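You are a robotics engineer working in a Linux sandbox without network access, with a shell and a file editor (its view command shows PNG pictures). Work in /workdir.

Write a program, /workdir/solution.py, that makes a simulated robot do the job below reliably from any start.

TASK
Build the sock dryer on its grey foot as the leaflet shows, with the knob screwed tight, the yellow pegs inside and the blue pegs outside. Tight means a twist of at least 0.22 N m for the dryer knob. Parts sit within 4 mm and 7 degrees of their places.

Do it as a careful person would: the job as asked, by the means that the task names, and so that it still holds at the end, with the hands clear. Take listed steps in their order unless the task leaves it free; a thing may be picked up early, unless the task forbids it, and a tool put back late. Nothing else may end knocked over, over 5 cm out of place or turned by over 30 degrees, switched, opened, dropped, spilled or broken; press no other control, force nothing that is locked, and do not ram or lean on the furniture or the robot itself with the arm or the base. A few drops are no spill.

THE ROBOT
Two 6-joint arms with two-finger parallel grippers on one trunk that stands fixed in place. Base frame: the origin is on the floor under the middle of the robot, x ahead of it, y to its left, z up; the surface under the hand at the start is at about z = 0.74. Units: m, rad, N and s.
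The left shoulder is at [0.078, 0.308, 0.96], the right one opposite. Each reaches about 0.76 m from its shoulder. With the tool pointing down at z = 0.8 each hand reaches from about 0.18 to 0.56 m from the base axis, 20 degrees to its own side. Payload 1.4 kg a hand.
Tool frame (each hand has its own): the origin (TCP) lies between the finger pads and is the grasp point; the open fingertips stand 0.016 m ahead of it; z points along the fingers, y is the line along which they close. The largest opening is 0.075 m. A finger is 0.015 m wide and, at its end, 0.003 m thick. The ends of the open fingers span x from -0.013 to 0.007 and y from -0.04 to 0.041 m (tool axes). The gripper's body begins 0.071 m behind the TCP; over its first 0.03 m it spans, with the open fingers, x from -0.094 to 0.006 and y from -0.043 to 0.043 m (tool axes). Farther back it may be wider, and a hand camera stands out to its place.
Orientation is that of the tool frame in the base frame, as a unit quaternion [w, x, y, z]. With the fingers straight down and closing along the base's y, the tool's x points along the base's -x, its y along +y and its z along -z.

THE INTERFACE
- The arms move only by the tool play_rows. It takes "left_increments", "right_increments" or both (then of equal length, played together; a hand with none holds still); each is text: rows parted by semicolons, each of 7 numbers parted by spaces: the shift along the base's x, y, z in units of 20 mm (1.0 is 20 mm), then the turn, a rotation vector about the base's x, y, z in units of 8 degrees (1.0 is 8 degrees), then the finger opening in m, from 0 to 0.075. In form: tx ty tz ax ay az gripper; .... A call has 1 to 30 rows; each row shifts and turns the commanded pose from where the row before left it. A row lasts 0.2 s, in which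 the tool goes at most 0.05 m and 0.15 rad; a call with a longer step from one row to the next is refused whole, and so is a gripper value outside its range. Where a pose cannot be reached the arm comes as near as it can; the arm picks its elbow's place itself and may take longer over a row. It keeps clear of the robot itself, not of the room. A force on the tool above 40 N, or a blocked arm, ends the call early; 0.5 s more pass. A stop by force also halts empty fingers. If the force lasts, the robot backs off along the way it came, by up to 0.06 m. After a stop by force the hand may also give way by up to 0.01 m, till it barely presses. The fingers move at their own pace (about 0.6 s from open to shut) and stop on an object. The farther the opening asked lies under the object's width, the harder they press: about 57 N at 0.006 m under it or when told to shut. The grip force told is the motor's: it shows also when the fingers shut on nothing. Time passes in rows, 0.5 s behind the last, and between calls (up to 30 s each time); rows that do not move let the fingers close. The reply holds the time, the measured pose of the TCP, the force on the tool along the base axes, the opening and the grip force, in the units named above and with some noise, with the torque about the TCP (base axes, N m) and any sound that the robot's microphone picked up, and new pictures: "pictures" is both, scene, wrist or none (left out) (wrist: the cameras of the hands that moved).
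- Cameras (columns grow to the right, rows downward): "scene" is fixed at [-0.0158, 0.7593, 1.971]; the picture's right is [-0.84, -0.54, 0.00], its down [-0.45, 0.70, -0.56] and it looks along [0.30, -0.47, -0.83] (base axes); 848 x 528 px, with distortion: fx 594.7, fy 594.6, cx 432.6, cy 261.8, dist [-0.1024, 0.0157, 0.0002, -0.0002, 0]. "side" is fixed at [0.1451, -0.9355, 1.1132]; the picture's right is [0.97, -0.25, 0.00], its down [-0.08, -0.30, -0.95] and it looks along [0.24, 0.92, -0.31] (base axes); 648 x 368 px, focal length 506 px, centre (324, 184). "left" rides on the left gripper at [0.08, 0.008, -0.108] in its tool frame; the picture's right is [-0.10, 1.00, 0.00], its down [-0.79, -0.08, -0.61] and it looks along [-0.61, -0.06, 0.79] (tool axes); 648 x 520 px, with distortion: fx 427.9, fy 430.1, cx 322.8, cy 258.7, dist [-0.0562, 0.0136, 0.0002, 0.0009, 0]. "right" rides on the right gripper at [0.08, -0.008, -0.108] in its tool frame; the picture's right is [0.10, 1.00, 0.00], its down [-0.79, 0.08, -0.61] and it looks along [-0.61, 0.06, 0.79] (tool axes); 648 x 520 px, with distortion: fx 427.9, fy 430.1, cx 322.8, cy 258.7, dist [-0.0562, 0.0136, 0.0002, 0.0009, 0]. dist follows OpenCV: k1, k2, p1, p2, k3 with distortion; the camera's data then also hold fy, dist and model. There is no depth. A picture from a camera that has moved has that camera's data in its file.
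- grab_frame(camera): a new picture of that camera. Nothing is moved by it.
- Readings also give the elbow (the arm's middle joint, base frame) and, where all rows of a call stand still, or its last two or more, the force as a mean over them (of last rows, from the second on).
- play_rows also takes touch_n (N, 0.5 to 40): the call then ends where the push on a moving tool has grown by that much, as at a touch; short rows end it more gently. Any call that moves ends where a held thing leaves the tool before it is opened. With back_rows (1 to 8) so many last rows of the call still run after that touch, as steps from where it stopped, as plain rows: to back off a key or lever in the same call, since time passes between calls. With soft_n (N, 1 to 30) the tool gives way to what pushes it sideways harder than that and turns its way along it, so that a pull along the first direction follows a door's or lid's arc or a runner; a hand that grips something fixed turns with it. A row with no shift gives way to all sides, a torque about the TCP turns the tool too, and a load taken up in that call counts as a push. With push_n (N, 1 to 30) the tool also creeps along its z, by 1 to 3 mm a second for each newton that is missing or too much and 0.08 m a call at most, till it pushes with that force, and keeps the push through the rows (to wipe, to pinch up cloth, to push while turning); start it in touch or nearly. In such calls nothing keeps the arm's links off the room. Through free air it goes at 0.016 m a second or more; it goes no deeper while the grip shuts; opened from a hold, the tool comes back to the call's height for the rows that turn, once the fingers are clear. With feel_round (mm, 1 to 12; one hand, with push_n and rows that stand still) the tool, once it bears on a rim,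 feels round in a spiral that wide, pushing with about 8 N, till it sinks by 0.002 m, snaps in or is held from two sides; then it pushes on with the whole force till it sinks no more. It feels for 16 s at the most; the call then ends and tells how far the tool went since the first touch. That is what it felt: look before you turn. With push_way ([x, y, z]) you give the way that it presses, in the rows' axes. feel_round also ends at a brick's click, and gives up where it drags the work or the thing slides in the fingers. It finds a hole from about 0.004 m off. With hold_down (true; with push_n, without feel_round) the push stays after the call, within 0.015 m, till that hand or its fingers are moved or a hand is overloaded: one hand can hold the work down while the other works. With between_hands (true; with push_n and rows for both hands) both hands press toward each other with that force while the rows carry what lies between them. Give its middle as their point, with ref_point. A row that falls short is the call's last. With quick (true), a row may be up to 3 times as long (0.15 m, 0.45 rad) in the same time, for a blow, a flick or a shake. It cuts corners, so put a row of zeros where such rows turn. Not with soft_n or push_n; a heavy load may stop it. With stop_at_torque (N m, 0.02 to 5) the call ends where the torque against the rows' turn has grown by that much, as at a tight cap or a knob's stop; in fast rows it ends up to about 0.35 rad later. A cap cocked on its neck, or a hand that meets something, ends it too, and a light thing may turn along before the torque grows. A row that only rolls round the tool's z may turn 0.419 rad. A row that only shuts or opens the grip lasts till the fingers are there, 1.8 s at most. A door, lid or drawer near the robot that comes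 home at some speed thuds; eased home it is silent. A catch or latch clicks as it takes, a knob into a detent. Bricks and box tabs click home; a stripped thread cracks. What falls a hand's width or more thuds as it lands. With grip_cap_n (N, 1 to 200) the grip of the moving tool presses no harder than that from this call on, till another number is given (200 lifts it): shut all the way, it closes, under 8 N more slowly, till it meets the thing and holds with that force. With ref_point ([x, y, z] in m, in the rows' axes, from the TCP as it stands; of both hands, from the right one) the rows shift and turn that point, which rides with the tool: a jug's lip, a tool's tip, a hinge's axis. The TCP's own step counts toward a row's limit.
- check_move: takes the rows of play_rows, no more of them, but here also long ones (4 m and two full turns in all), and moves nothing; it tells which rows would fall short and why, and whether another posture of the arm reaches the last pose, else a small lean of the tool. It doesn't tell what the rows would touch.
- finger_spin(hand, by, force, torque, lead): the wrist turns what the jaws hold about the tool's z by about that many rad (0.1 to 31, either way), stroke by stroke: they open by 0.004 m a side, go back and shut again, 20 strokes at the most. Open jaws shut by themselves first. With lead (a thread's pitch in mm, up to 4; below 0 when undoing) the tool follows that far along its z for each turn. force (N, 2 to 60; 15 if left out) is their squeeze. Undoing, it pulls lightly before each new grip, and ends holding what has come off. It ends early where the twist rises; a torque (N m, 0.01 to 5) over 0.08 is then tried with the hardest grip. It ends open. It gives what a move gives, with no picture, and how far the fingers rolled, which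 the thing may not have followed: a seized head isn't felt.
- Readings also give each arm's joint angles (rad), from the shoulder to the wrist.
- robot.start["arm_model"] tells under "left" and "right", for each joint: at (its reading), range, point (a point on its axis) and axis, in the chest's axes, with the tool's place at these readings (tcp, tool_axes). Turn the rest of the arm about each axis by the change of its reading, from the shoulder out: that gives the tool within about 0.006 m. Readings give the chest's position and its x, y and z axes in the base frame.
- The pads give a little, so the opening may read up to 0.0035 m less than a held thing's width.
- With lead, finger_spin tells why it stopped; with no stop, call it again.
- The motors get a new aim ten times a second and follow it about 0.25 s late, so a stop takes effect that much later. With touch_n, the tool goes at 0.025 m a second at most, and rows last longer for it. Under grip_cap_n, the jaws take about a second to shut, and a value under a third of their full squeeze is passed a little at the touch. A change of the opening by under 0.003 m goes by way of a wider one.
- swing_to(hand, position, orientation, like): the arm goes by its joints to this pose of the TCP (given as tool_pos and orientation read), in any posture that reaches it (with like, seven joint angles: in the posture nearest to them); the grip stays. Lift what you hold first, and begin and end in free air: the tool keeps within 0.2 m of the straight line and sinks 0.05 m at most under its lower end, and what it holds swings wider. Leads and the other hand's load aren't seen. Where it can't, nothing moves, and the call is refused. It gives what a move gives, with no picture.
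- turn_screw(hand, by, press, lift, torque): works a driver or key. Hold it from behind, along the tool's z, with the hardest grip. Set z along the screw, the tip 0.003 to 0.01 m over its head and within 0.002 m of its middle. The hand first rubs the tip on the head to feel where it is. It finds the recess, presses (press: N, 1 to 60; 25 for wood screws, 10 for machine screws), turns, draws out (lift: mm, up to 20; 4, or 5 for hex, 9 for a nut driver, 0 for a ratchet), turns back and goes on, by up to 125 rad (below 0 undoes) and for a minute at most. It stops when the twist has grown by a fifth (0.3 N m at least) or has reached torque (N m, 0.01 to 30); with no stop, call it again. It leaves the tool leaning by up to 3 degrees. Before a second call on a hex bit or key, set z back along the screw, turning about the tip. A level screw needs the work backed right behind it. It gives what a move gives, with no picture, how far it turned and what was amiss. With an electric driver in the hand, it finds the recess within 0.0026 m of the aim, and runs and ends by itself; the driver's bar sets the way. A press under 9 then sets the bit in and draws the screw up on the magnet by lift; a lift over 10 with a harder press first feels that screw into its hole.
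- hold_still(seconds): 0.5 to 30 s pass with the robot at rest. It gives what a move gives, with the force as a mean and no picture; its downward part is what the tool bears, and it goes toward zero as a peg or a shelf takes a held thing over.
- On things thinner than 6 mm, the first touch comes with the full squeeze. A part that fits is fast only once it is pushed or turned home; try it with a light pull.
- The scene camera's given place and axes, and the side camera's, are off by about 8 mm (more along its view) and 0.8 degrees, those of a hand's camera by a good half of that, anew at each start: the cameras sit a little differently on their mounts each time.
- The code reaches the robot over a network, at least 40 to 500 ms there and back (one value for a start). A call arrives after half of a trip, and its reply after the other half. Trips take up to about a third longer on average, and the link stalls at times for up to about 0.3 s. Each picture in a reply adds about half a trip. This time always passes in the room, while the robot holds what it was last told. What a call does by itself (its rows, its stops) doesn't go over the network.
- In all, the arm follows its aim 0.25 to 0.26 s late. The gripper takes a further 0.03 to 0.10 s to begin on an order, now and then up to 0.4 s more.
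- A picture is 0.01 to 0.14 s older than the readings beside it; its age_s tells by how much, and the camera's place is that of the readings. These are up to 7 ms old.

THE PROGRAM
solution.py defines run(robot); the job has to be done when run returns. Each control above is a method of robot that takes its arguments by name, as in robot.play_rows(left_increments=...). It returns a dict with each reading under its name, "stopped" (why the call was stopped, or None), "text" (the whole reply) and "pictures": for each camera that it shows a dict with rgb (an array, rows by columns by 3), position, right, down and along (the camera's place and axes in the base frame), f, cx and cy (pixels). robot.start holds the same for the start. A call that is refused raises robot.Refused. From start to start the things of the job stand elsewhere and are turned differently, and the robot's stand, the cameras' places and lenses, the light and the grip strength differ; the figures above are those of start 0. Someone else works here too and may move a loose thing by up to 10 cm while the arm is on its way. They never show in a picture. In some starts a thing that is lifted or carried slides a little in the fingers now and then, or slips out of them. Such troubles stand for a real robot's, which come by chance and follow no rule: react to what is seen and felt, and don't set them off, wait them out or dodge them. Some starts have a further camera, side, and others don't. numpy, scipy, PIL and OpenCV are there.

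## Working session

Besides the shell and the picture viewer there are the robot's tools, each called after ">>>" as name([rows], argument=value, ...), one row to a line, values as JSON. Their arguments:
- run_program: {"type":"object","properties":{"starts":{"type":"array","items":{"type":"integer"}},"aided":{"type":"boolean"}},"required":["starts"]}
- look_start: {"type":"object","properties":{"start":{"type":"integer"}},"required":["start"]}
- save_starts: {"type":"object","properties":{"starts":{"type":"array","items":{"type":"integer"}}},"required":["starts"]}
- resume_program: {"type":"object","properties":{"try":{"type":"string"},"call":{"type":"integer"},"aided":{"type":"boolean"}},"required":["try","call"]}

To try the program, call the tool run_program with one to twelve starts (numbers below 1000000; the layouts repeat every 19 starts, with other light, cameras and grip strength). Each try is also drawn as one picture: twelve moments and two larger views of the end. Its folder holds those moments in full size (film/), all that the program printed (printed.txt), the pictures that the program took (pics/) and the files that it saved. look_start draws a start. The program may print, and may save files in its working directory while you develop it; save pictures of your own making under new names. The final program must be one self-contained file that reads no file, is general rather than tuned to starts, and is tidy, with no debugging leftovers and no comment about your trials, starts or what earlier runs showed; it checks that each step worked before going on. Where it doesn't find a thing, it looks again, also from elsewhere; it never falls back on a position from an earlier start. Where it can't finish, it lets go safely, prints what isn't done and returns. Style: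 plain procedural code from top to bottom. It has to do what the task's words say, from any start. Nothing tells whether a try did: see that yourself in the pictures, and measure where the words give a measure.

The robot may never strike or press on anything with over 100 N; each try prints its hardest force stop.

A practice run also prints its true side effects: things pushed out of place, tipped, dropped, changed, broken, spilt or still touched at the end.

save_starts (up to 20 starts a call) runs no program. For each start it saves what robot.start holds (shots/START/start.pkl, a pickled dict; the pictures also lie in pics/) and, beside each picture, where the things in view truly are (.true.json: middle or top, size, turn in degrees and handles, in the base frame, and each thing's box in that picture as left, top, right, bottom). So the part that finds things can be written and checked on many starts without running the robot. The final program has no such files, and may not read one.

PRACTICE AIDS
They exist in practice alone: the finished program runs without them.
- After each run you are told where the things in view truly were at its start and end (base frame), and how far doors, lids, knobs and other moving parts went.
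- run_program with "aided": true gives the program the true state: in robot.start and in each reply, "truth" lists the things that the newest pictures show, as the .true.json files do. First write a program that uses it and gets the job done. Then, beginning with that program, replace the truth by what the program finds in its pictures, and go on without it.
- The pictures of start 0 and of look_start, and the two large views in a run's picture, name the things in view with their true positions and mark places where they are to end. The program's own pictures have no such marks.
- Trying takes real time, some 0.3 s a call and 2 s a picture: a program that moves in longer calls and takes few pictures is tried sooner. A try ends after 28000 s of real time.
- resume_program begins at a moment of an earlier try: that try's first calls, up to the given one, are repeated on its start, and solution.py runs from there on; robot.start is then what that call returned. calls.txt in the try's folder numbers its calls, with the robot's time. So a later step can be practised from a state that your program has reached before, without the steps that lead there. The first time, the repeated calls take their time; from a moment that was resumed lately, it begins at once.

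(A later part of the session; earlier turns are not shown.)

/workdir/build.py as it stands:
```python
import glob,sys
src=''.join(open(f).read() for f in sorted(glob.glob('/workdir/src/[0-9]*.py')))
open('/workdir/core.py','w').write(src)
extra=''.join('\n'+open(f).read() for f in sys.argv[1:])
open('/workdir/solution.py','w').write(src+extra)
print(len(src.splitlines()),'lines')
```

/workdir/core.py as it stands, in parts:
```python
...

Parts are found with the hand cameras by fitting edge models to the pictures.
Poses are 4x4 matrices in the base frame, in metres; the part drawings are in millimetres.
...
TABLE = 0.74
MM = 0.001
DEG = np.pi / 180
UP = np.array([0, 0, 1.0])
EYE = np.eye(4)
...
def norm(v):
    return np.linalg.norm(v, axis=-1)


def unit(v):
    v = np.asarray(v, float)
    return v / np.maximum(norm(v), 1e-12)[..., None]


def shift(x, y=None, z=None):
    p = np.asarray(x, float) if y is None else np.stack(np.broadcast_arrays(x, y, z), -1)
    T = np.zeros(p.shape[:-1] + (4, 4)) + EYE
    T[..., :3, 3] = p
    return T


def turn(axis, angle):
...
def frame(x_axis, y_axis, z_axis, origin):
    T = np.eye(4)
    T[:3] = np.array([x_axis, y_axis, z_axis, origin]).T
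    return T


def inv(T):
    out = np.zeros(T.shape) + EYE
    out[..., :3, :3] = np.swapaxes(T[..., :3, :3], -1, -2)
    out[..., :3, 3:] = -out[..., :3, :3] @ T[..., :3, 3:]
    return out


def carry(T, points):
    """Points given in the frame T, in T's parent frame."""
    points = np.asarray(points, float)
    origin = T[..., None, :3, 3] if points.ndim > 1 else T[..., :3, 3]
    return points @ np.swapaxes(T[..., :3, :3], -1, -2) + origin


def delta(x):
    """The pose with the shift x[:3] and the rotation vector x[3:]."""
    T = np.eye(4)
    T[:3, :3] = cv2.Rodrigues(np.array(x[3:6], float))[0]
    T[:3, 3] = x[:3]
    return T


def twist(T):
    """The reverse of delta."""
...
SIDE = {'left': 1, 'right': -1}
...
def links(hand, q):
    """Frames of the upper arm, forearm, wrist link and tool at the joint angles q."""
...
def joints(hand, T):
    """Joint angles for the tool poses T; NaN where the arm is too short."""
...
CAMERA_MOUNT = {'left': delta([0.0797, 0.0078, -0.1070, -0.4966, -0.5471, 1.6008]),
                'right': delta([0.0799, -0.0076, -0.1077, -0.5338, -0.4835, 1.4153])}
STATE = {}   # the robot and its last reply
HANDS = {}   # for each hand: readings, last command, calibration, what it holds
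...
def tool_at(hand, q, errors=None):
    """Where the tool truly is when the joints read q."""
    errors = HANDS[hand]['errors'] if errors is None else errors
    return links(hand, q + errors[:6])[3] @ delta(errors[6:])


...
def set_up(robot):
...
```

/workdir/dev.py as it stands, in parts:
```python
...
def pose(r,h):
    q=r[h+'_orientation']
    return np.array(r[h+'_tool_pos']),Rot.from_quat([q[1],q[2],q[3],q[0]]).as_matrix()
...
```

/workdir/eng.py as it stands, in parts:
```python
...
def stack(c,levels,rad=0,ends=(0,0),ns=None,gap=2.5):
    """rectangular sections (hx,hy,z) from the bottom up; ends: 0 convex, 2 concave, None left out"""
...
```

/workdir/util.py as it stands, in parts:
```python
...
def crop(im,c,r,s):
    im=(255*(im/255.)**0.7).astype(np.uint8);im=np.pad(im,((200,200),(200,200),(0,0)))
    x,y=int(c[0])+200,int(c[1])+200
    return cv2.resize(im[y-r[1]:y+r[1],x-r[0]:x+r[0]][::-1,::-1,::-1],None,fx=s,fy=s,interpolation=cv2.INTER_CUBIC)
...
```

View /workdir/v/a.png

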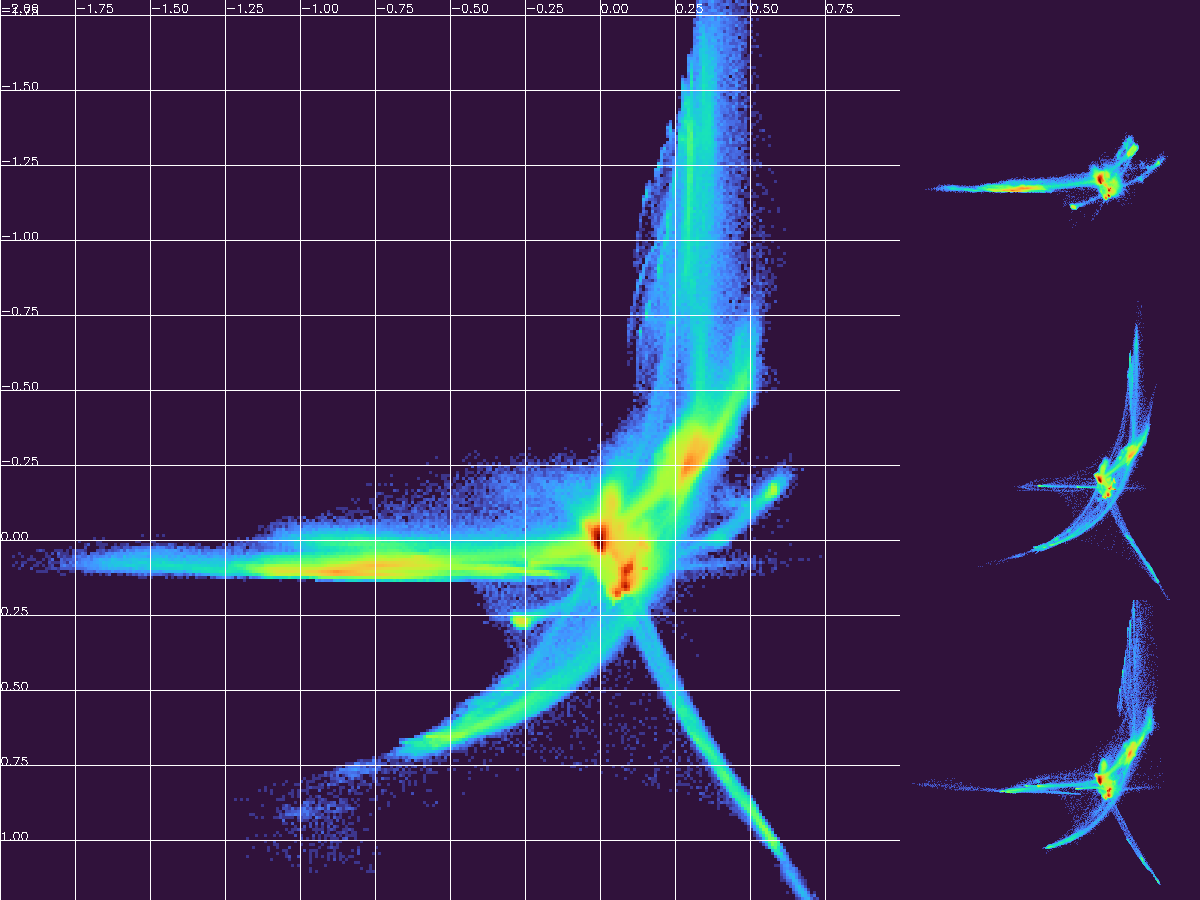

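```bash
cd /workdir; cat > src/15_models.py <<'E'


# ---------------------------------------------------------------- drawings of the parts (mm)
# An edge row holds: point, direction, the normals of its two faces, rounding radius, type, colour.

CONVEX, ROUND, CONCAVE = 0, 1, 2
TEAL, PLAIN, YELLOW, BLUE, WOOD, PURPLE = range(6)
CORNERS = np.array([[1, 1], [-1, 1], [-1, -1], [1, -1.0]])
FACES = np.array([[0, 1, 0], [-1, 0, 0], [0, -1, 0], [1, 0, 0.0]])


def line(a, b, face_a, face_b, count, radius=0, kind=CONVEX):
    a, b = np.array(a, float), np.array(b, float)
    margin = min(1 / norm(b - a), 0.2)
    s = margin + (1 - 2 * margin) * (np.arange(count) + 0.5) / count
    return np.c_[a + s[:, None] * (b - a), np.tile([*unit(b - a), *unit(face_a), *unit(face_b), radius, kind], (count, 1))]


def circle(r, z, face_a, face_b, count, radius=0, kind=CONVEX):
    """The faces are given as (outward, upward)."""
    angle = (np.arange(count) + 0.5) * 2 * np.pi / count
    out = np.c_[np.cos(angle), np.sin(angle), 0 * angle]
    return np.c_[out * r + UP * z, np.cross(UP, out), unit(out * face_a[0] + UP * face_a[1]),
                 unit(out * face_b[0] + UP * face_b[1]), np.tile([radius, kind], (count, 1))]


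def flanks(r, z0, z1, count):
    return np.vstack([line(UP * z0, UP * z1, [s, 0, 0], [s, 0, 0], count, r, ROUND) for s in (1, -1)])


def rectangle(middle, hx, hy, z):
    return np.c_[CORNERS * [hx, hy] + middle, [z] * 4]


def hole(middle, hx, hy, z, up=1, count=5):
    c = rectangle(middle, hx, hy, z)
    return np.vstack([line(c[i], c[(i + 1) % 4], UP * up, -FACES[i], count) for i in range(4)])


def column(levels, counts, bottom=0, top=0, radius=0):
    """Rectangular sections (hx, hy, z) from the bottom up; bottom and top give the points on each end edge."""
    rings = [rectangle((0, 0), hx - radius, hy - radius, z) for hx, hy, z in levels]
    rings[0][:, 2] += radius
    rings[-1][:, 2] -= radius
    faces = [[np.cross(a[(i + 1) % 4] - a[i], b[i] - a[i]) for i in range(4)] for a, b in zip(rings, rings[1:])]
    rows = []
    for i in range(4):
        rows += [line(a[i], b[i], f[i], f[i - 1], n, radius) for a, b, f, n in zip(rings, rings[1:], faces, counts)]
        rows += [line(rings[k][i], rings[k][(i + 1) % 4], faces[k][i], UP * up, n, radius)
                 for k, up, n in ((0, -1, bottom), (-1, 1, top)) if n]
    return np.vstack(rows)


def hull(points):
    """The bounding planes of a convex solid, in metres."""
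    return np.unique(ConvexHull(np.array(points, float)).equations.round(6), axis=0) * [1, 1, 1, MM]


def make_model(colour, edges, blocks):
    """Blocks are (x, y, hx, hy, z0, z1) for a box; with hy = 0 it is a drum of radius hx."""
    rows = np.vstack(edges)
    rows[:, [0, 1, 2, 12]] *= MM
    angle = np.arange(16) * np.pi / 8
    outlines = [CORNERS * [hx, hy] + (x, y) if hy else np.c_[x + hx * np.cos(angle), y + hx * np.sin(angle)]
                for x, y, hx, hy, _, _ in blocks]
    solids = [hull([(*p, z) for p in outline for z in b[4:]]) for outline, b in zip(outlines, blocks)]
    low, high = rows[:, :3].min(0), rows[:, :3].max(0)
    return dict(edges=np.c_[rows, np.full(len(rows), colour)], solids=solids, blocks=np.array(blocks, float) * MM,
                colour=colour, middle=(low + high) / 2, size=norm(high - low) / 2 + 0.005)


def draw_foot():
    return make_model(PLAIN, [circle(66.5, 15, (1, 0), (0, 1), 80, 3.5), circle(17, 52, (1, 0), (0, 1), 36),
                              flanks(17, 18.5, 52, 10), circle(17, 18.5, (1, 0), (0, 1), 24, kind=CONCAVE),
                              circle(70, 0, (1, 0), (0, -1), 50), hole((0, 0), 8.3, 8.3, 52, count=7)],
                      [(0, 0, 68, 0, 0, 18), (0, 0, 17, 0, 18, 52)])


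def draw_dish():
    return make_model(TEAL, [circle(118.5, 14, (1, -0.6), (0, 1), 130), circle(106.5, 3.2, (-1, 0.6), (0, 1), 50, kind=CONCAVE),
                             circle(23.15, 26, (1, 0), (0, 1), 50), circle(17.8, 26, (-1, 0), (0, 1), 40),
                             circle(23.15, 3.2, (1, 0), (0, 1), 30, kind=CONCAVE), flanks(23.15, 3.2, 26, 6)],
                      [(0, 0, 23.1, 0, 3, 26), (0, 0, 118, 0, 0, 3)])


def draw_post():
    return make_model(PLAIN, [column([(6, 6, 0), (8, 8, 2), (8, 8, 177)], (1, 45), 3, 5),
                              column([(6, 6, 177), (6, 6, 194), (4.7, 4.7, 196)], (6, 1), top=3), flanks(3.5, 196, 214, 5)],
                      [(0, 0, 8, 8, 2, 177), (0, 0, 6, 6, 177, 195), (0, 0, 3.5, 0, 195, 214)])


def draw_hub():
    pockets = [hole((s * 18.1, 0), 3.9, 4.9, 22, count=4) for s in (1, -1)]
    pockets += [hole((0, s * 18.1), 4.9, 3.9, 22, count=4) for s in (1, -1)]
    return make_model(TEAL, [circle(28, 22, (1, 0), (0, 1), 56), circle(28, 0, (1, 0), (0, -1), 56), flanks(28, 0, 22, 7),
                             hole((0, 0), 6.25, 6.25, 22), hole((0, 0), 6.25, 6.25, 0, -1), *pockets], [(0, 0, 28, 0, 0, 22)])


def draw_arm():
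    """The origin is where the tenon leaves the bar; x runs outward along the bar."""
    edges = [column([(1.7, 2.4, -20), (3.6, 4.45, -15.7), (3.6, 4.45, 0)], (2, 6), bottom=2)]
    for z, up in ((0, -1), (10, 1)):
        edges += [line([-4, s * 9, z], [99, s * 9, z], UP * up, [0, s, 0], 26) for s in (1, -1)]
        edges += [line([x, -6, z], [x, 6, z], UP * up, [s, 0, 0], 5) for x, s in ((-7, -1), (102, 1))]
        edges += [hole((x * 1000, 0), 8.37, 4.91, z, up) for x in SLOTS]
    edges += [line([x, k * 6, 0], [x, k * 6, 10], [s, 0, 0], [0, k, 0], 4, 3) for x, s in ((-4, -1), (99, 1)) for k in (1, -1)]
    return make_model(PLAIN, edges, [(47.5, 0, 53.7, 9, 0, 10), (0, 0, 3.6, 4.45, -19, 0)])


def draw_knob(R=20, h=11, R2=19.3, h2=14.5):
    return make_model(TEAL, [circle(R, 0, (1, 0), (0, -1), 44), flanks(R, 0, h, 6), circle(R2, h2, (1, 0), (0.3, 1), 44)],
                      [(0, 0, 19.3, 0, 0, 15)])


def peg_head(hx=11, hy=7, e=2.4):
    return column([(hx, hy, 0), (hx, hy, 12)], (4,), 6, 6, e)


def draw_peg(colour, w0=8, w1=6.5, w2=3, t=4.5, z1=-42, z2=-52, **head):
    """The origin is in the middle of the head's underside; x runs along the head."""
    body = column([(w2, t, z2), (w1, t, z1), (w0, t, -12), (w0, t, 0)], (5, 12, 4), bottom=4)
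    return make_model(colour, [peg_head(**head), body], [(0, 0, 10, 6, 1, 11), (0, 0, 6, t, -44, 1)])


def draw_stand(places, hx=97, hy=43):
    """The peg stand with the pegs at the given places; the origin is in the middle of its top."""
    model = make_model(WOOD, [column([(hx, hy, -8), (hx, hy, 0)], (2,), top=14)], [(0, 0, hx, hy, -68, 0)])
    for place in places:
        head = peg_head()
        head[:, :2] += STAND_PLACES[place] / MM
        more = make_model(STAND_COLOURS[place], [head], [(*STAND_PLACES[place] / MM, 10, 6, 0, 11)])
        model.update(edges=np.vstack([model['edges'], more['edges']]), solids=model['solids'] + more['solids'])
    return model


def draw_fingers(width):
    """The outline of the fingers as their own camera sees it."""
    outline = [(6.16, 24.68, -53.31), (5.94, 7.43, -11.63), (5.73, 2.6, 16.13), (5.21, 0, 15.59),
               (-5.13, 0, 15.62), (-17.66, 0, 1.51), (-45.11, 1.85, -29)]
    edges = []
    for s in (1, -1):
        points = [(x, s * (width / MM / 2 + t), z) for x, t, z in outline]
        edges += [line(a, b, [1, 0, 0], [1, 0, 0], n) for a, b, n in zip(points, points[1:], (20, 14, 3, 5, 10, 10))]
    return make_model(PLAIN, edges, [])


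def gripper_solids(width):
    return [s - np.c_[np.zeros((len(s), 3)), s[:, 1] * side * width / 2] for s, side in zip(GRIPPER, (1, -1, 0))]


FINGER = [(5.7, 0, 16), (5.7, 2.6, 16), (-5.1, 0, 16), (-5.1, 2.6, 16), (6.2, 0, -56), (6.2, 26, -56), (-68, 0, -56), (-68, 26, -56)]
GRIPPER = [hull(np.array(FINGER) * [1, s, 1]) for s in (1, -1)] + [hull(list(itertools.product((-94, 10), (-68, 68), (-55, -90))))]
SLOTS = (0.0441, 0.0841)
STAND_PLACES = np.array([(x, y) for y in (-0.024, 0.024) for x in (-0.069, -0.023, 0.023, 0.069)])
STAND_COLOURS = [YELLOW, YELLOW, BLUE, BLUE, BLUE, BLUE, YELLOW, YELLOW]
MODELS = dict(foot=draw_foot(), dish=draw_dish(), post=draw_post(), hub=draw_hub(), arm=draw_arm(), knob=draw_knob(),
              yellow=draw_peg(YELLOW), blue=draw_peg(BLUE), stand=draw_stand(range(8)))
E
cat > src/30_vision.py <<'E'


# ---------------------------------------------------------------- fitting drawings to pictures

def ramp(value, low, high):
    return np.clip((value - low) / (high - low), 0, 1)


def chroma(rgb, blur):
    g = np.log(cv2.GaussianBlur(rgb.astype(np.float32), (0, 0), blur) + 4)
    return g[..., 0] - g[..., 1], g[..., 2] - g[..., 1]


def layers(pic):
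    """The picture's tones and how much each pixel has of each colour. Only the newest is kept."""
    if STATE.get('layered') is not pic:
        g = np.sqrt(pic['rgb'].astype(np.float32) / 255 + 0.01) * 100
        tones = g @ np.array([[1 / 3, 1.5, 0.75], [1 / 3, -1.5, 0.75], [1 / 3, 0, -1.5]], np.float32)
        a, b = (c - np.float32(t) for c, t in zip(chroma(pic['rgb'], 0.9), HANDS[pic['hand']]['table_colour']))
        yellow = ramp(-b, 0.5, 0.75) * ramp(a, 0, 0.1)
        colours = [ramp(-a, 0.12, 0.3) * ramp(b, 0.26, 0.19),
                   ramp(a + b, 0.05, 0.12) * ramp(np.abs(a - 0.08), 0.16, 0.1) * ramp(np.abs(b - 0.13), 0.19, 0.14),
                   yellow, ramp(b, 0.25, 0.4) * ramp(-a, 0, 0.12), ramp(a, 0.15, 0.24) * ramp(-b, 0.05, 0.15) * (1 - yellow),
                   ramp(a, 0.1, 0.2) * ramp(b, 0.3, 0.45)]
        STATE.update(layered=pic, layers=(cv2.GaussianBlur(tones, (0, 0), 0.6), np.array(colours, np.float32)))
    return STATE['layers']


def project(pic, X):
    """Pixels of the points X, given in the camera's frame."""
    x, y = (X[..., k] / np.maximum(X[..., 2], 1e-4) for k in (0, 1))
    k1, k2, p1, p2 = pic.get('dist', np.zeros(5))[:4]
    r2 = np.minimum(x * x + y * y, 2.0)
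    s = 1 + k1 * r2 + k2 * r2 * r2
    return np.stack([pic['f'] * (x * s + 2 * p1 * x * y + p2 * (r2 + 2 * x * x)) + pic['cx'],
                     pic.get('fy', pic['f']) * (y * s + p1 * (r2 + 2 * y * y) + 2 * p2 * x * y) + pic['cy']], -1)


def sight_line(pic, uv):
    K = np.array([[pic['f'], 0, pic['cx']], [0, pic.get('fy', pic['f']), pic['cy']], [0, 0, 1.0]])
    xy = cv2.undistortPoints(np.array([[uv]], float), K, np.array(pic.get('dist', np.zeros(5)), float))
    return np.r_[xy.ravel(), 1]


def in_picture(pic, X, uv, border=3):
    height, width = pic['rgb'].shape[:2]
    return (X[..., 2] > 0.02) & (uv > border).all(-1) & (uv < [width - 1 - border, height - 1 - border]).all(-1)


def hidden(eye, X, solids, grow=-0.0003):
    """Which of the points X have one of the solids between them and the eye."""
    ray = X - eye
    out = np.zeros(len(X), bool)
    for planes in solids:
        speed = ray @ planes[:, :3].T
        speed[np.abs(speed) < 1e-12] = 1e-12
        t = -(planes[:, :3] @ eye + planes[:, 3] - grow) / speed
        enter, leave = np.where(speed < 0, t, 0).max(1), np.where(speed > 0, t, 9).min(1)
        out |= (enter < leave) & (enter < 1 - 0.001 / norm(ray)) & (leave > 0)
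    return out


def covered(pic, X, covers):
    """Which points (base frame) are behind one of the covers: (solids, pose, margin)."""
    out = np.zeros(len(X), bool)
    for solids, T, grow in covers:
        back = inv(T)
        out[~out] = hidden(carry(back, pic['T'][:3, 3]), carry(back, X[~out]), solids, grow)
    return out


def outline(pic, model, T, covers):
    """The model's visible edge points: rows, points (part frame), pixels, outward normals, whether a crease."""
    E = model['edges']
    along, A, B, radius, kind = E[:, 3:6], E[:, 6:9], E[:, 9:12], E[:, 12:13], E[:, 13]
    view = inv(pic['T']) @ T
    eye = inv(view)[:3, 3]
    v = unit(eye - E[:, :3])
    a, b, end_on = (A * v).sum(1), (B * v).sum(1), (along * v).sum(1)
    out = unit(np.cross(along, v))
    out *= np.where(kind == ROUND, A[:, 0], np.sign((out * (A + B)).sum(1)))[:, None]
    toward = unit(v - along * end_on[:, None])
    s = np.clip(radius / np.maximum(((eye - E[:, :3]) * toward).sum(1), 1e-4)[:, None], 0, 0.9)
    crease = (a > 0) & (b > 0) & (kind != ROUND)
    X = E[:, :3] + radius * np.where(crease[:, None], unit(A + B), out * np.sqrt(1 - s * s) + toward * s)
    uv = project(pic, carry(view, X))
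    facing = (kind == ROUND) | (np.where(kind == CONCAVE, np.minimum(a, b), np.maximum(a, b)) > 0.12)
    rows = np.nonzero(facing & (np.abs(end_on) < 0.97) & in_picture(pic, carry(view, X), uv))[0]
    rows = rows[~hidden(eye, X[rows], model['solids'])]
    rows = rows[~covered(pic, carry(T, X[rows]), covers)]
    X, uv = X[rows], uv[rows]
    tangent, outward = (project(pic, carry(view, X + 1e-4 * d[rows])) - uv for d in (along, out))
    normal = unit(tangent[:, ::-1] * [1, -1])
    normal *= np.where((outward * normal).sum(1) < 0, -1, 1)[:, None]
    return rows, X, uv, normal, crease[rows]


def colour_at(pic, colour, uv):
    maps = layers(pic)[1]
    u, v = (np.clip(uv[..., k].round().astype(int), 0, maps.shape[2 - k] - 1) for k in (0, 1))
    return maps[colour, v, u]


def nearest_edges(pic, uv, normal, colour, crease, span):
    """For each point: the offset of the likeliest edge along its normal, and how far to trust it."""
    s = np.arange(-span - 1.5, span + 1.6, 0.5)
    track = uv[:, None] + s[None, :, None] * normal[:, None]
    tones = 0
    for k in (-1.5, 0, 1.5):
        at = (track + k * (normal[:, ::-1] * [1, -1])[:, None]).astype(np.float32)
        tones = tones + cv2.remap(layers(pic)[0], at[..., 0], at[..., 1], cv2.INTER_LINEAR, borderMode=cv2.BORDER_REPLICATE) / 3
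    slope = norm(tones[:, 2:] - tones[:, :-2])
    inside, outside = (colour_at(pic, colour[:, None], track[:, 2:-2] + k * normal[:, None]) for k in (-2.2, 2.2))
    liking = (0.3 + 0.7 * inside) * (1 - 0.4 * outside * ~crease[:, None])
    peak = (slope[:, 1:-1] >= slope[:, 2:]) & (slope[:, 1:-1] > slope[:, :-2])
    merit = peak * np.sqrt(np.minimum(slope[:, 1:-1], 12)) * liking * np.exp(-0.5 * (s[2:-2] / (0.6 * span)) ** 2)
    k, r = merit.argmax(1), np.arange(len(uv))
    before, top, after = slope[r, k], slope[r, k + 1], slope[r, k + 2]
    offset = s[k + 2] + np.clip(0.25 * (before - after) / np.minimum(before - 2 * top + after, -1e-6), -0.5, 0.5)
    return offset, ramp(top, 0.5, 2.5) * (merit.max(1) > 0), inside[r, k]


def fit(pic, model, guess, axes, doubt, covers, start=None, spans=(6, 4, 3, 2, 2)):
    """Refines a pose. doubt: how far the guess may be off along and about the axes of the frame 'axes'."""
    to_camera, from_part = inv(pic['T']) @ axes, inv(axes) @ guess
    x = np.zeros(6) if start is None else twist(inv(axes) @ start @ inv(from_part))
    prior = np.diag(np.asarray(doubt, float) ** -2)
    for span in spans:
        rows, X, uv, normal, crease = outline(pic, model, axes @ delta(x) @ from_part, covers)
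        if len(rows) < 12:
            return dict(T=guess, score=0, count=0)
        offset, trust, inside = nearest_edges(pic, uv, normal, model['edges'][rows, 14].astype(int), crease, span)
        J = np.array([((project(pic, carry(to_camera @ delta(x + e) @ from_part, X)) - uv) * normal).sum(1) / 1e-6
                      for e in np.eye(6) * 1e-6]).T
        share, step = np.where(crease, 0.35, 1.0), np.zeros(6)
        for power in (1, 1, 2, 2):
            weight = 0.5 * trust * share * (0.4 + 0.6 * inside) / (1 + ((J @ step - offset) / (0.25 * span)) ** 2) ** power
            H = J.T @ (J * weight[:, None])
            step = np.linalg.solve(H + prior, J.T @ (weight * offset) - prior @ x)
        x = x + step
    good = ramp(np.abs(J @ step - offset), 1.3, 0.6) * ramp(trust, 0, 0.4) * share
    return dict(T=axes @ delta(x) @ from_part, score=(good * (0.3 + 0.7 * ramp(inside, 0, 0.5))).sum() / share.sum(),
                count=good.sum(), shown=len(rows), information=H, strain=np.sqrt(x @ prior @ x))


def scan(pic, model, poses, reach, covers):
    """Slides each pose over the picture by up to reach pixels; gives (match, pose), the best first."""
    drawn = [(T, outline(pic, model, T, covers)) for T in poses]
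    drawn = [(T, o) for T, o in drawn if len(o[0]) >= 12]
    if not drawn:
        return []
    tones, colours = layers(pic)
    pixels = np.vstack([o[2] for _, o in drawn])
    corner = pixels.min(0).astype(int) - 5 - reach
    size = pixels.max(0).astype(int) + 6 + reach - corner
    used = np.unique(model['edges'][:, 14]).astype(int)
    move = np.c_[np.eye(2), -corner].astype(np.float32)
    patch = cv2.GaussianBlur(cv2.warpAffine(tones, move, tuple(size), borderMode=cv2.BORDER_REPLICATE), (0, 0), 0.8)
    gx, gy = cv2.Sobel(patch, -1, 1, 0, scale=1 / 8), cv2.Sobel(patch, -1, 0, 1, scale=1 / 8)
    power = (gx * gx + gy * gy).sum(2)
    gain = 1 / ((np.sqrt(power) + 1e-3) * (np.sqrt(power) + 1.5))
    tint = cv2.warpAffine(colours[used].max(0), move, tuple(size))
    field = cv2.GaussianBlur(np.dstack([(gx * gx - gy * gy).sum(2) * gain, 2 * (gx * gy).sum(2) * gain, tint]), (0, 0), 1.0)
    found = []
    for T, (_, X, uv, normal, crease) in drawn:
        stencil = np.zeros((*(size - 2 * reach)[::-1], 3), np.float32)
        share = np.where(crease, 0.35, 1.0)
        for layer, side, value in ((0, 0, normal[:, 0] ** 2 - normal[:, 1] ** 2), (1, 0, 2 * normal.prod(1)),
                                   (2, -2.5, 0.5), (2, 3, -0.25 * ~crease)):
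            u, v = (uv + side * normal - corner - reach).round().astype(int).T
            np.add.at(stencil[..., layer], (v, u), value * share / (share.sum() + 15))
        _, match, _, at = cv2.minMaxLoc(cv2.matchTemplate(field, stencil, cv2.TM_CCORR))
        middle = carry(inv(pic['T']) @ T, X.mean(0))
        moved = sight_line(pic, project(pic, middle) + at - reach) * middle[2]
        found.append((match, shift(pic['T'][:3, :3] @ (moved - middle)) @ T))
    return sorted(found, key=lambda f: -f[0])


def take_picture(hand, pic=None):
    """A new picture of the hand's camera, with the camera's pose as well as it is known."""
    pic = dict(pic or STATE['robot'].grab_frame(camera=hand)['pictures'][hand], hand=hand)
    read = delta(twist(frame(pic['right'], pic['down'], pic['along'], pic['position']))) @ inv(CAMERA_MOUNT[hand])
    pic.update(q=joints(hand, read), width=HANDS[hand]['width'])
    return place_camera(pic)


def place_camera(pic):
    pic['tool'] = tool_at(pic['hand'], pic['q'])
    pic['T'] = pic['tool'] @ HANDS[pic['hand']]['mount']
    return pic


def table_points(pic, points):
    """Pixels of the points (base frame), and which of them the gripper and the robot leave in view."""
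    X = carry(inv(pic['T']), points)
    uv = project(pic, X)
    seen = in_picture(pic, X, uv) & (norm(X) < 0.62)
    seen[seen] = ~covered(pic, points[seen], own_covers(pic, 2 * MM))
    return uv, seen


def own_covers(pic, margin=0.6 * MM):
    return [(gripper_solids(pic['width']), pic['tool'], margin), (TRUNK_SOLIDS, EYE, 0.008)]


def learn_table_colour(hand, pictures):
    """Colours are judged against the bare table's."""
    grid = np.mgrid[0.2:0.62:0.01, -0.55:0.55:0.01, TABLE:TABLE + 0.5].reshape(3, -1).T
    samples = []
    for pic in pictures:
        uv, seen = table_points(pic, grid)
        u, v = uv[seen].astype(int).T
        samples.append(np.stack([c[v, u] for c in chroma(pic['rgb'], 1.5)], -1))
    samples = np.vstack(samples)
    colour = max(samples[::25], key=lambda s: (norm(samples - s) < 0.04).sum())
    HANDS[hand]['table_colour'] = np.median(samples[norm(samples - colour) < 0.06], axis=0)


def learn_mount(hand, pictures):
    """Finds from the fingers' outline how the camera sits on the gripper."""
    fits = []
    for pic in pictures:
        model = draw_fingers(pic['width'])
        _, start = scan(pic, model, [pic['tool'] @ shift(UP * z) for z in np.arange(-16, 17, 2) * MM], 40, [])[0]
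        found = fit(pic, model, pic['tool'], pic['T'], [0.006] * 3 + [0.005] * 3, [], start)
        fits.append((found['score'], twist(inv(found['T']) @ pic['T'])))
    fits.sort(key=lambda f: -f[0])
    HANDS[hand]['mount'] = delta(np.median([f[1] for f in fits[:3]], axis=0))


TRUNK = (-30, 0, 170, 440, 800, 890)
TRUNK_SOLIDS = [hull([(*p, z) for p in CORNERS * TRUNK[2:4] + TRUNK[:2] for z in TRUNK[4:]])]
E
python build.py
cat > du.py <<'E'
from core import *
import core,pickle,os,time
np.set_printoptions(precision=2,suppress=True,linewidth=200)
if os.path.exists('/workdir/v/a.png'): os.remove('/workdir/v/a.png')
def rows(*R,out='v/a.png'):
    R=[np.hstack([np.pad(x,((0,max(y.shape[0] for y in r)-x.shape[0]),(0,0),(0,0))) for x in r]) for r in R];W=max(r.shape[1] for r in R)
    cv2.imwrite(out,np.vstack([np.pad(x,((0,0),(0,W-x.shape[1]),(0,0))) for x in R]))
def draw(p,items,sc=1,crop=None,text=''):
    im=cv2.resize((255*(p['rgb'][...,::-1]/255.)**0.75).astype(np.uint8),None,fx=sc,fy=sc,interpolation=cv2.INTER_CUBIC if sc>=1 else cv2.INTER_AREA);U=[]
    for m,T,cov in items:
        i,X,uv,nn,cr=outline(p,m,T,cov);U+=list(uv)
        for u,c in zip(uv,cr): cv2.circle(im,tuple((((u+.5)*sc-.5)*16).astype(int)),12,(0,200,255) if c else (0,0,255),-1,cv2.LINE_AA,4)
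    if crop:
        c=((np.min(U,0)+np.max(U,0))/2*sc).astype(int) if U else np.array(im.shape[1::-1])//2
        im=np.pad(im,((crop[1],)*2,(crop[0],)*2,(0,0)))[c[1]:c[1]+2*crop[1],c[0]:c[0]+2*crop[0]]
    im=im[::-1,::-1].copy();cv2.putText(im,text,(4,14),0,.5,(0,255,255),1);return im
class Fake: pass
def load_survey(s,run='009'):
    log=pickle.load(open(f'runs/{run}_start{s}/log.pkl','rb'));r=Fake();r.start=log[0];set_up(r)
    P=[take_picture(h,p) for r in log for h,p in r['pictures'].items() if h in SIDE]
    for h in SIDE:
        Ph=[p for p in P if p['hand']==h];learn_table_colour(h,Ph);learn_mount(h,Ph[:4])
    for p in P: place_camera(p)
    return P,log[0]['truth']
def truth_poses(t):
    """candidate poses for a truth entry"""
    n=t['name'].split();k=n[-1] if n[-1]!='peg' else n[0];B=shift(t['centre'])@turn(2,t['yaw']*DEG)
    mid=dict(foot=.026,dish=.013,post=.107,hub=.011,knob=.009,yellow=-.02,blue=-.02)
    if k!='arm': return k,[B@shift(-UP*mid[k])]
    o=shift([-.0475,0,.005])
    if t['tilt']>60: return k,[B@turn(0,s*np.pi/2)@o for s in(1,-1)]
    return k,[B@turn(1,t['tilt']*DEG)@o]
STARTS=(19,23,24,26,28,30,33,36)
E
cat > t1.py <<'E'
from du import *
OBS={}
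for s in STARTS:
    t0=time.time();P,truth=load_survey(s);t1=time.time();obs=[];ims=[]
    pegs=np.array([t['centre'] for t in truth if 'peg' in t['name']]);y=[t['yaw'] for t in truth if 'peg' in t['name']][0]
    things=[truth_poses(t) for t in truth if 'peg' not in t['name']]+[('stand',[shift([*pegs.mean(0)[:2],.808])@turn(2,y*DEG)])]
    for pi,p in enumerate(P):
        for ti,(k,Ts) in enumerate(things):
            m=MODELS[k];cov=own_covers(p);best=None
            for T in Ts:
                if len(outline(p,m,T,cov)[0])<.6*len(outline(dict(p,rgb=np.zeros((2000,2000)),cx=1000,cy=1000),m,T,[])[0]) or norm(T[:3,3]-p['T'][:3,3])>.6: continue
                c=scan(p,m,[T],45,cov)
                if not c: continue
                f=fit(p,m,T,shift(carry(T,m['middle'])),[.03,.03,.02,.06,.06,.08],cov,c[0][1],spans=(10,8,6,4,3,2,2))
                if best is None or f['score']>best['score']: best=dict(f,T0=T)
            if best and best['count']:
                obs.append(dict(best,k=k,ti=ti,pi=pi,hand=p['hand'],q=p['q'],Z=inv(p['T'])@best['T'],mount=HANDS[p['hand']]['mount'],R=p['T'][:3,:3]))
                if k=='stand' and s==33: ims.append(draw(p,[(m,best['T'],cov)],1.5,(260,170),'%.2f'%best['score']))
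    OBS[s]=obs
    print(s,'%.1f %.1f'%(t1-t0,time.time()-t1),{k:sorted(int(o['score']*100) for o in obs if o['k']==k) for k in MODELS if any(o['k']==k for o in obs)})
    if ims: rows(ims[:3])
pickle.dump(OBS,open('t1.pkl','wb'))
E
python t1.py
```

```text
704 lines
19 5.6 3.5 {'foot': [75, 78, 79, 82], 'dish': [88, 97, 97, 98, 98], 'post': [60, 61, 80], 'hub': [97, 98, 98, 98], 'arm': [77, 79, 81, 82, 83, 84, 84, 84, 84, 85, 88, 89, 90, 92, 93, 95, 95, 95, 97, 97, 98], 'stand': [72, 75, 76, 78, 87]}
23 5.3 3.1 {'foot': [65, 67, 80, 81, 82], 'dish': [90, 97, 97], 'post': [68, 72, 86, 86], 'hub': [94, 99, 99], 'arm': [71, 72, 74, 75, 76, 76, 78, 81, 84, 84, 87, 87, 87, 95, 96], 'stand': [65, 69, 69, 70]}
24 5.4 2.6 {'foot': [71, 89, 93, 95, 95], 'dish': [81, 99], 'post': [70, 75], 'hub': [97, 97, 99, 99], 'arm': [68, 81, 87, 88, 89, 92, 92, 93, 93, 98, 99, 99, 100], 'stand': [73, 75, 79, 79]}
26 5.4 2.5 {'foot': [70, 81, 91, 91, 94], 'dish': [97], 'post': [74, 78], 'hub': [96, 98], 'arm': [60, 61, 62, 72, 75, 75, 80, 81, 82, 85, 93, 96, 99], 'stand': [71, 74, 74]}
28 5.3 3.1 {'foot': [72, 87, 92], 'dish': [90, 91], 'post': [78], 'hub': [96, 96, 97, 97, 99], 'arm': [53, 56, 66, 67, 70, 70, 74, 74, 75, 75, 76, 79, 90, 92, 94, 99], 'stand': [66, 75]}
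30 5.7 2.6 {'foot': [72, 74, 79, 81, 82], 'dish': [55, 86], 'post': [75], 'hub': [85, 91, 96, 97], 'arm': [61, 62, 67, 72, 77, 77, 77, 79, 80, 86, 90, 92, 97, 98], 'stand': [70, 77]}
33 5.5 3.5 {'foot': [74, 77, 86, 88], 'dish': [63, 93, 96], 'post': [55, 66, 69, 83, 86], 'hub': [96, 97, 98, 98], 'arm': [35, 62, 65, 65, 67, 68, 72, 73, 75, 76, 79, 80, 83, 84, 93, 94, 99], 'stand': [68, 70, 72, 73, 73]}
36 5.3 2.7 {'foot': [80, 81, 85, 89], 'dish': [96, 97], 'post': [41, 58, 66, 68], 'hub': [96, 99], 'arm': [62, 74, 77, 78, 82, 90, 93, 94, 96, 98], 'stand': [67, 67, 68, 68, 74, 82]}
```

View /workdir/v/a.png

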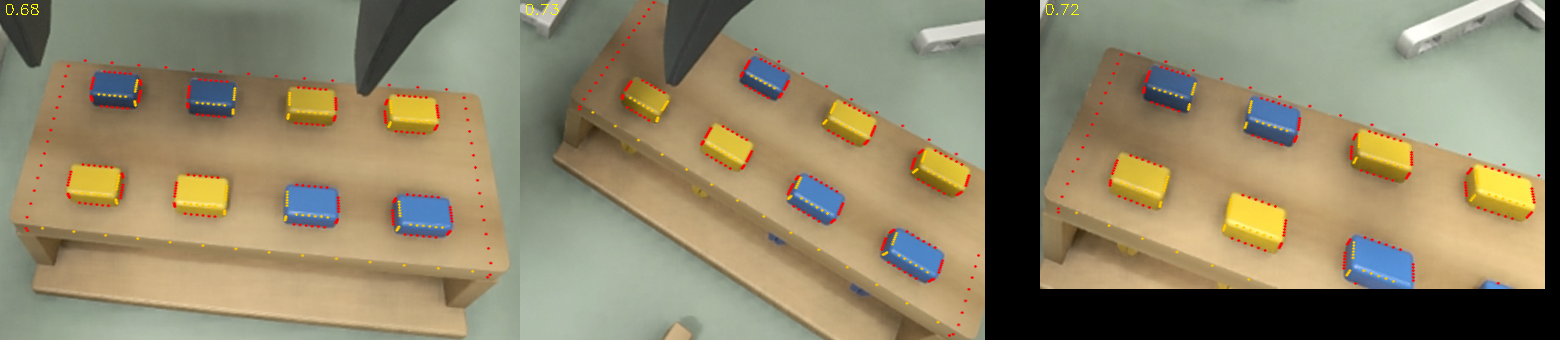

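```bash
cd /workdir; sed -i 's/hx=97, hy=43/hx=104, hy=42/' src/15_models.py; python build.py; python t1.py >/dev/null; cat > t2.py <<'E'
from du import *
from scipy.optimize import least_squares
OBS=pickle.load(open('t1.pkl','rb'))
def torque(h,q):
    up,fo,wr,to=links(h,q);pts=[(carry(up,[0,0,.13]),1.4),(carry(fo,[-.05,0,.12]),1.0),(carry(wr,[0,0,.06]),.8),(carry(to,[-.044,0,-.09]),1.0)]
    f=lambda F,ax,k:sum(np.cross(p-F[:3,3],-UP*9.8*m)@ax for p,m in pts[k:])
    W=wr@shift([0,0,.0741])
    return np.array([0,f(up,up[:3,1],0),f(fo,fo[:3,1],1),f(wr,wr[:3,1],2),-SIDE[h]*f(W,W[:3,0],3),0])
for s,obs in OBS.items():
    obs=[o for o in obs if o['score']>.7 and o['count']>40 and o['k']!='post'];ids=sorted({o['ti'] for o in obs})
    T0={i:max((o for o in obs if o['ti']==i),key=lambda o:o['score'])['T0'] for i in ids};obs=[o for o in obs if np.allclose(o['T0'],T0[o['ti']])]
    for o in obs:
        C=np.linalg.inv(o['information'])+np.diag([.0005]*3+[.003]*3)**2
        if o['k']=='dish': C[5,5]+=1
        o['W']=np.linalg.cholesky(np.linalg.inv(C)).T;o['tq']=torque(o['hand'],o['q'])
    for name,sig in (('tool',[1e-6]*6+[.005]*3+[.05]*3+[1e-7]*6),('joint',[.02]*6+[.005]*3+[.05]*3+[1e-7]*6),('flex',[.02]*6+[.005]*3+[.05]*3+[.005]*6)):
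        sig=np.array(sig)
        def err(x):
            out=[]
            for o in obs:
                e=x[:18]*sig if o['hand']=='left' else x[18:36]*sig;v=x[36+3*ids.index(o['ti']):][:3]
                T=tool_at(o['hand'],o['q']+e[12:]*o['tq'],e[:12])@o['mount']@o['Z'];B=T0[o['ti']];P=shift([v[0],v[1],0])@shift(B[:3,3])@turn(2,v[2])@shift(-B[:3,3])@B
                A=shift(carry(P,MODELS[o['k']]['middle']));out.append(twist(inv(A)@T@inv(P)@A))
            return np.array(out)
        r=least_squares(lambda x:np.r_[np.concatenate([o['W']@e for o,e in zip(obs,err(x))]),x[:36],x[36:]],np.zeros(36+3*len(ids)),loss='soft_l1',f_scale=2,x_scale='jac',max_nfev=8)
        E=err(r.x);V=r.x[36:].reshape(-1,3)
        print(s,name,len(obs),'cost %.0f'%r.cost,'med',np.median(np.abs(E),0)*1000,'truth',np.sqrt((V[:,:2]**2).mean(0))*1000)
        if name=='joint': print('    ',(r.x[:36].reshape(2,18)*sig*1000)[:,:12].round().astype(int).tolist())
E
python t2.py
```

```text
704 lines
19 tool 36 cost 356 med [ 1.11  1.18  1.99  6.99 13.94  5.01] truth [4.17 8.23]
19 joint 36 cost 111 med [0.87 0.67 1.07 4.53 5.21 4.48] truth [5.19 2.56]
     [[-3, 10, 9, 13, 6, 23, 2, -2, -7, -3, -3, -21], [6, -1, -1, -6, -21, -20, 2, -2, -3, -4, -4, -18]]
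19 flex 36 cost 188 med [1.12 1.01 1.57 5.72 5.55 5.01] truth [2.24 2.68]
23 tool 27 cost 1108 med [ 4.37  4.66  4.46  9.29 20.21  9.75] truth [8.45 3.9 ]
23 joint 27 cost 434 med [ 1.41  3.31  3.77  8.08 16.64  5.51] truth [4.77 2.15]
     [[4, -4, -1, -1, -12, -7, 0, 2, -4, 13, -3, 5], [2, -15, -9, -13, 6, -13, -1, 1, 2, -1, -1, -12]]
23 flex 27 cost 524 med [ 2.65  3.07  2.78  9.82 15.21  7.35] truth [4.15 2.75]
24 tool 26 cost 554 med [ 0.8   1.59  1.22 11.55  8.61  3.54] truth [6.15 6.07]
24 joint 26 cost 250 med [0.95 0.86 1.43 6.62 9.1  5.17] truth [7.6  7.37]
     [[1, 5, 10, 19, 22, 17, 1, -2, -6, -6, -10, -14], [-5, 12, 6, 13, -6, 22, 2, 1, -6, -4, -3, 21]]
24 flex 26 cost 247 med [0.93 0.95 1.51 6.31 5.1  3.57] truth [7.33 7.27]
26 tool 21 cost 832 med [ 2.41  5.59  3.95 15.9  14.99  5.99] truth [14.85 12.53]
26 joint 21 cost 596 med [ 1.59  6.26  2.53 14.93  7.36  3.28] truth [ 8.94 11.29]
     [[-1, 4, 3, 5, 1, 3, 1, 1, 0, -4, 3, -4], [-2, 3, 2, 3, 7, 10, 0, -1, 1, 12, 4, 9]]
26 flex 21 cost 436 med [ 1.22  2.86  1.87 13.34  7.33  2.85] truth [7.23 9.29]
28 tool 23 cost 535 med [ 2.1   1.77  1.89  8.06 13.67  3.47] truth [5.43 3.06]
28 joint 23 cost 84 med [0.83 1.26 1.5  6.8  7.33 3.5 ] truth [6.69 4.42]
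     [[-4, 3, 15, 29, -12, 20, -1, 0, -7, 3, -7, -21], [3, -4, 3, 5, 11, -30, 3, 0, -2, 11, -6, -24]]
28 flex 23 cost 105 med [0.59 1.25 1.69 8.49 7.21 3.13] truth [3.15 4.9 ]
30 tool 23 cost 752 med [ 3.3   2.87  3.16 10.03 25.52  4.69] truth [10.73  5.12]
30 joint 23 cost 315 med [ 1.67  1.41  1.69  8.57 13.12  6.76] truth [3.9  3.03]
     [[9, -17, -12, -18, -5, 6, 5, -3, 2, 13, -1, -4], [2, -10, -4, -6, -12, 17, 2, -1, -2, -7, -1, 15]]
30 flex 23 cost 206 med [ 1.3   0.92  1.9   9.89 13.32  7.41] truth [2.61 1.52]
33 tool 26 cost 649 med [ 2.65  1.34  3.12 14.98 19.68  5.89] truth [4.63 5.86]
33 joint 26 cost 315 med [ 1.27  1.59  1.97 12.08 13.93  8.33] truth [3.48 4.12]
     [[1, -12, -8, -15, 3, -3, 1, 1, 0, -1, -3, 1], [4, -2, -1, -1, -7, -3, 0, 1, -1, -7, -3, -3]]
33 flex 26 cost 241 med [ 1.11  0.95  1.62 10.02 12.66  5.73] truth [5.53 4.17]
36 tool 20 cost 1082 med [ 3.03  5.85  4.23 18.07 40.81 11.98] truth [14.07 17.93]
36 joint 20 cost 592 med [ 2.41  3.32  1.9  11.31 28.05  8.24] truth [ 9.56 21.28]
     [[3, 15, 7, 12, 5, -3, -2, 0, 1, -16, 8, 3], [-1, -6, -4, -5, 3, -6, 0, 0, -1, -1, -2, -5]]
36 flex 20 cost 526 med [ 2.2   3.67  2.62 11.41 26.76  7.49] truth [8.56 9.1 ]
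```

```bash
cd /workdir; python - <<'E'
s=open('t2.py').read()
a=s.index("        r=least_squares");b=s.index("        E=err(r.x)")
s=s[:a]+'''        x=np.zeros(36+3*len(ids));W=np.array([o['W'] for o in obs]);res=lambda x:np.einsum('nij,nj->ni',W,err(x))
        for it in range(3):
            r0=res(x);J=np.array([(res(x+e)-r0).ravel()/1e-5 for e in np.eye(len(x))*1e-5]).T;dx=0*x
            for k in range(6):
                w=np.repeat(1/(1+(norm(r0+(J@dx).reshape(-1,6))/4)**2),6) if it+k else np.ones(len(J))
                dx=-np.linalg.solve(J.T@(J*w[:,None])+np.eye(len(x)),J.T@(w*r0.ravel())+x)
            x=x+dx
        r=Fake();r.x=x;r.cost=np.median(norm(res(x)))*10
'''+s[b:]
open('t2.py','w').write(s)
E
python t2.py
```

```text
19 tool 36 cost 37 med [ 1.09  1.27  2.04  7.   14.95  5.94] truth [3.68 8.  ]
19 joint 36 cost 20 med [0.87 0.68 1.24 5.25 4.69 3.5 ] truth [5.14 3.42]
     [[-4, 6, 26, -2, 7, 7, 2, -2, -10, -3, -2, -33], [9, 0, 12, -19, -23, -6, 2, -1, -6, -1, -3, -30]]
19 flex 36 cost 19 med [0.88 0.63 1.34 5.76 4.83 4.53] truth [5.58 3.64]
23 tool 27 cost 47 med [ 1.7   2.34  4.44 15.59 10.77  6.65] truth [10.25  7.16]
23 joint 27 cost 21 med [ 0.86  1.14  1.38  8.45 11.05  7.35] truth [8.35 3.24]
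     [[-6, 5, 11, -43, -28, -3, 0, 0, -8, -4, -1, 17], [14, -11, 2, -53, 29, -5, 2, -2, -1, -6, -1, -24]]
23 flex 27 cost 19 med [0.57 1.02 0.96 9.7  6.34 7.39] truth [7.81 2.69]
24 tool 26 cost 26 med [0.84 1.   1.46 7.88 8.77 4.23] truth [7.65 4.53]
24 joint 26 cost 15 med [0.59 0.51 1.28 4.87 6.72 3.87] truth [10.06  7.25]
     [[7, -6, 37, 1, 22, 5, 1, -2, -9, -2, -10, -26], [5, 1, 17, 15, -1, 8, 3, 1, -5, -11, -5, 47]]
24 flex 26 cost 12 med [0.57 0.45 0.85 6.39 2.67 3.22] truth [10.31  6.95]
26 tool 21 cost 22 med [ 1.37  1.16  2.62 12.5   6.46  5.8 ] truth [11.67 10.17]
26 joint 21 cost 16 med [0.42 0.82 1.58 8.07 5.87 3.96] truth [13.39  6.44]
     [[15, -9, 45, 5, -1, 3, 3, -1, -9, -7, -14, -17], [14, -5, 4, 20, 30, 0, 11, -6, -3, 26, 18, 29]]
26 flex 21 cost 16 med [0.59 0.75 1.33 7.   5.45 3.45] truth [13.78  5.03]
28 tool 23 cost 43 med [ 1.76  1.78  2.21 10.64  8.56  3.64] truth [5.7  3.26]
28 joint 23 cost 15 med [0.59 0.58 1.04 3.72 6.12 3.54] truth [9.82 2.13]
     [[-11, -10, 31, 27, -17, 5, 1, -1, -5, -1, -9, -28], [17, -9, 13, -1, 10, -7, 3, -1, -2, 10, -9, -43]]
28 flex 23 cost 12 med [0.49 0.51 0.76 5.22 4.23 4.2 ] truth [9.92 2.08]
30 tool 23 cost 48 med [ 2.02  2.08  1.66 19.67 11.98  8.06] truth [11.46  6.52]
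30 joint 23 cost 18 med [ 0.36  0.81  1.24  5.21 13.18  4.69] truth [9.28 2.85]
     [[16, -7, -9, -48, -5, -6, 2, 6, -1, 0, -7, 12], [-26, -7, 4, -31, -29, 6, 1, 2, -3, 7, 1, 29]]
30 flex 23 cost 15 med [ 0.27  0.53  1.17  5.49 14.85  6.11] truth [7.66 2.65]
33 tool 26 cost 41 med [ 1.96  1.56  2.98 22.82 13.1   5.37] truth [2.89 8.25]
33 joint 26 cost 21 med [0.63 0.5  1.4  5.2  5.79 5.27] truth [8.38 9.36]
     [[31, -1, 0, -53, 19, 2, 0, 2, -5, 4, -1, -20], [-31, -6, 20, -20, -22, -3, 1, -2, -5, -8, -8, -13]]
33 flex 26 cost 20 med [0.7  0.55 1.32 5.11 5.67 5.43] truth [8.12 8.52]
36 tool 20 cost 48 med [ 1.22  1.97  2.85 36.74 16.46 13.37] truth [ 4.87 18.96]
36 joint 20 cost 17 med [0.52 0.46 0.67 6.32 6.47 5.67] truth [15.96 16.44]
     [[-44, 4, 30, 62, 4, 0, 2, 0, -5, -4, -12, 4], [51, 2, 0, -40, 12, -3, 1, -1, -4, -7, -1, -14]]
36 flex 20 cost 13 med [0.44 0.32 0.53 5.09 5.81 6.03] truth [15.61 16.24]
```

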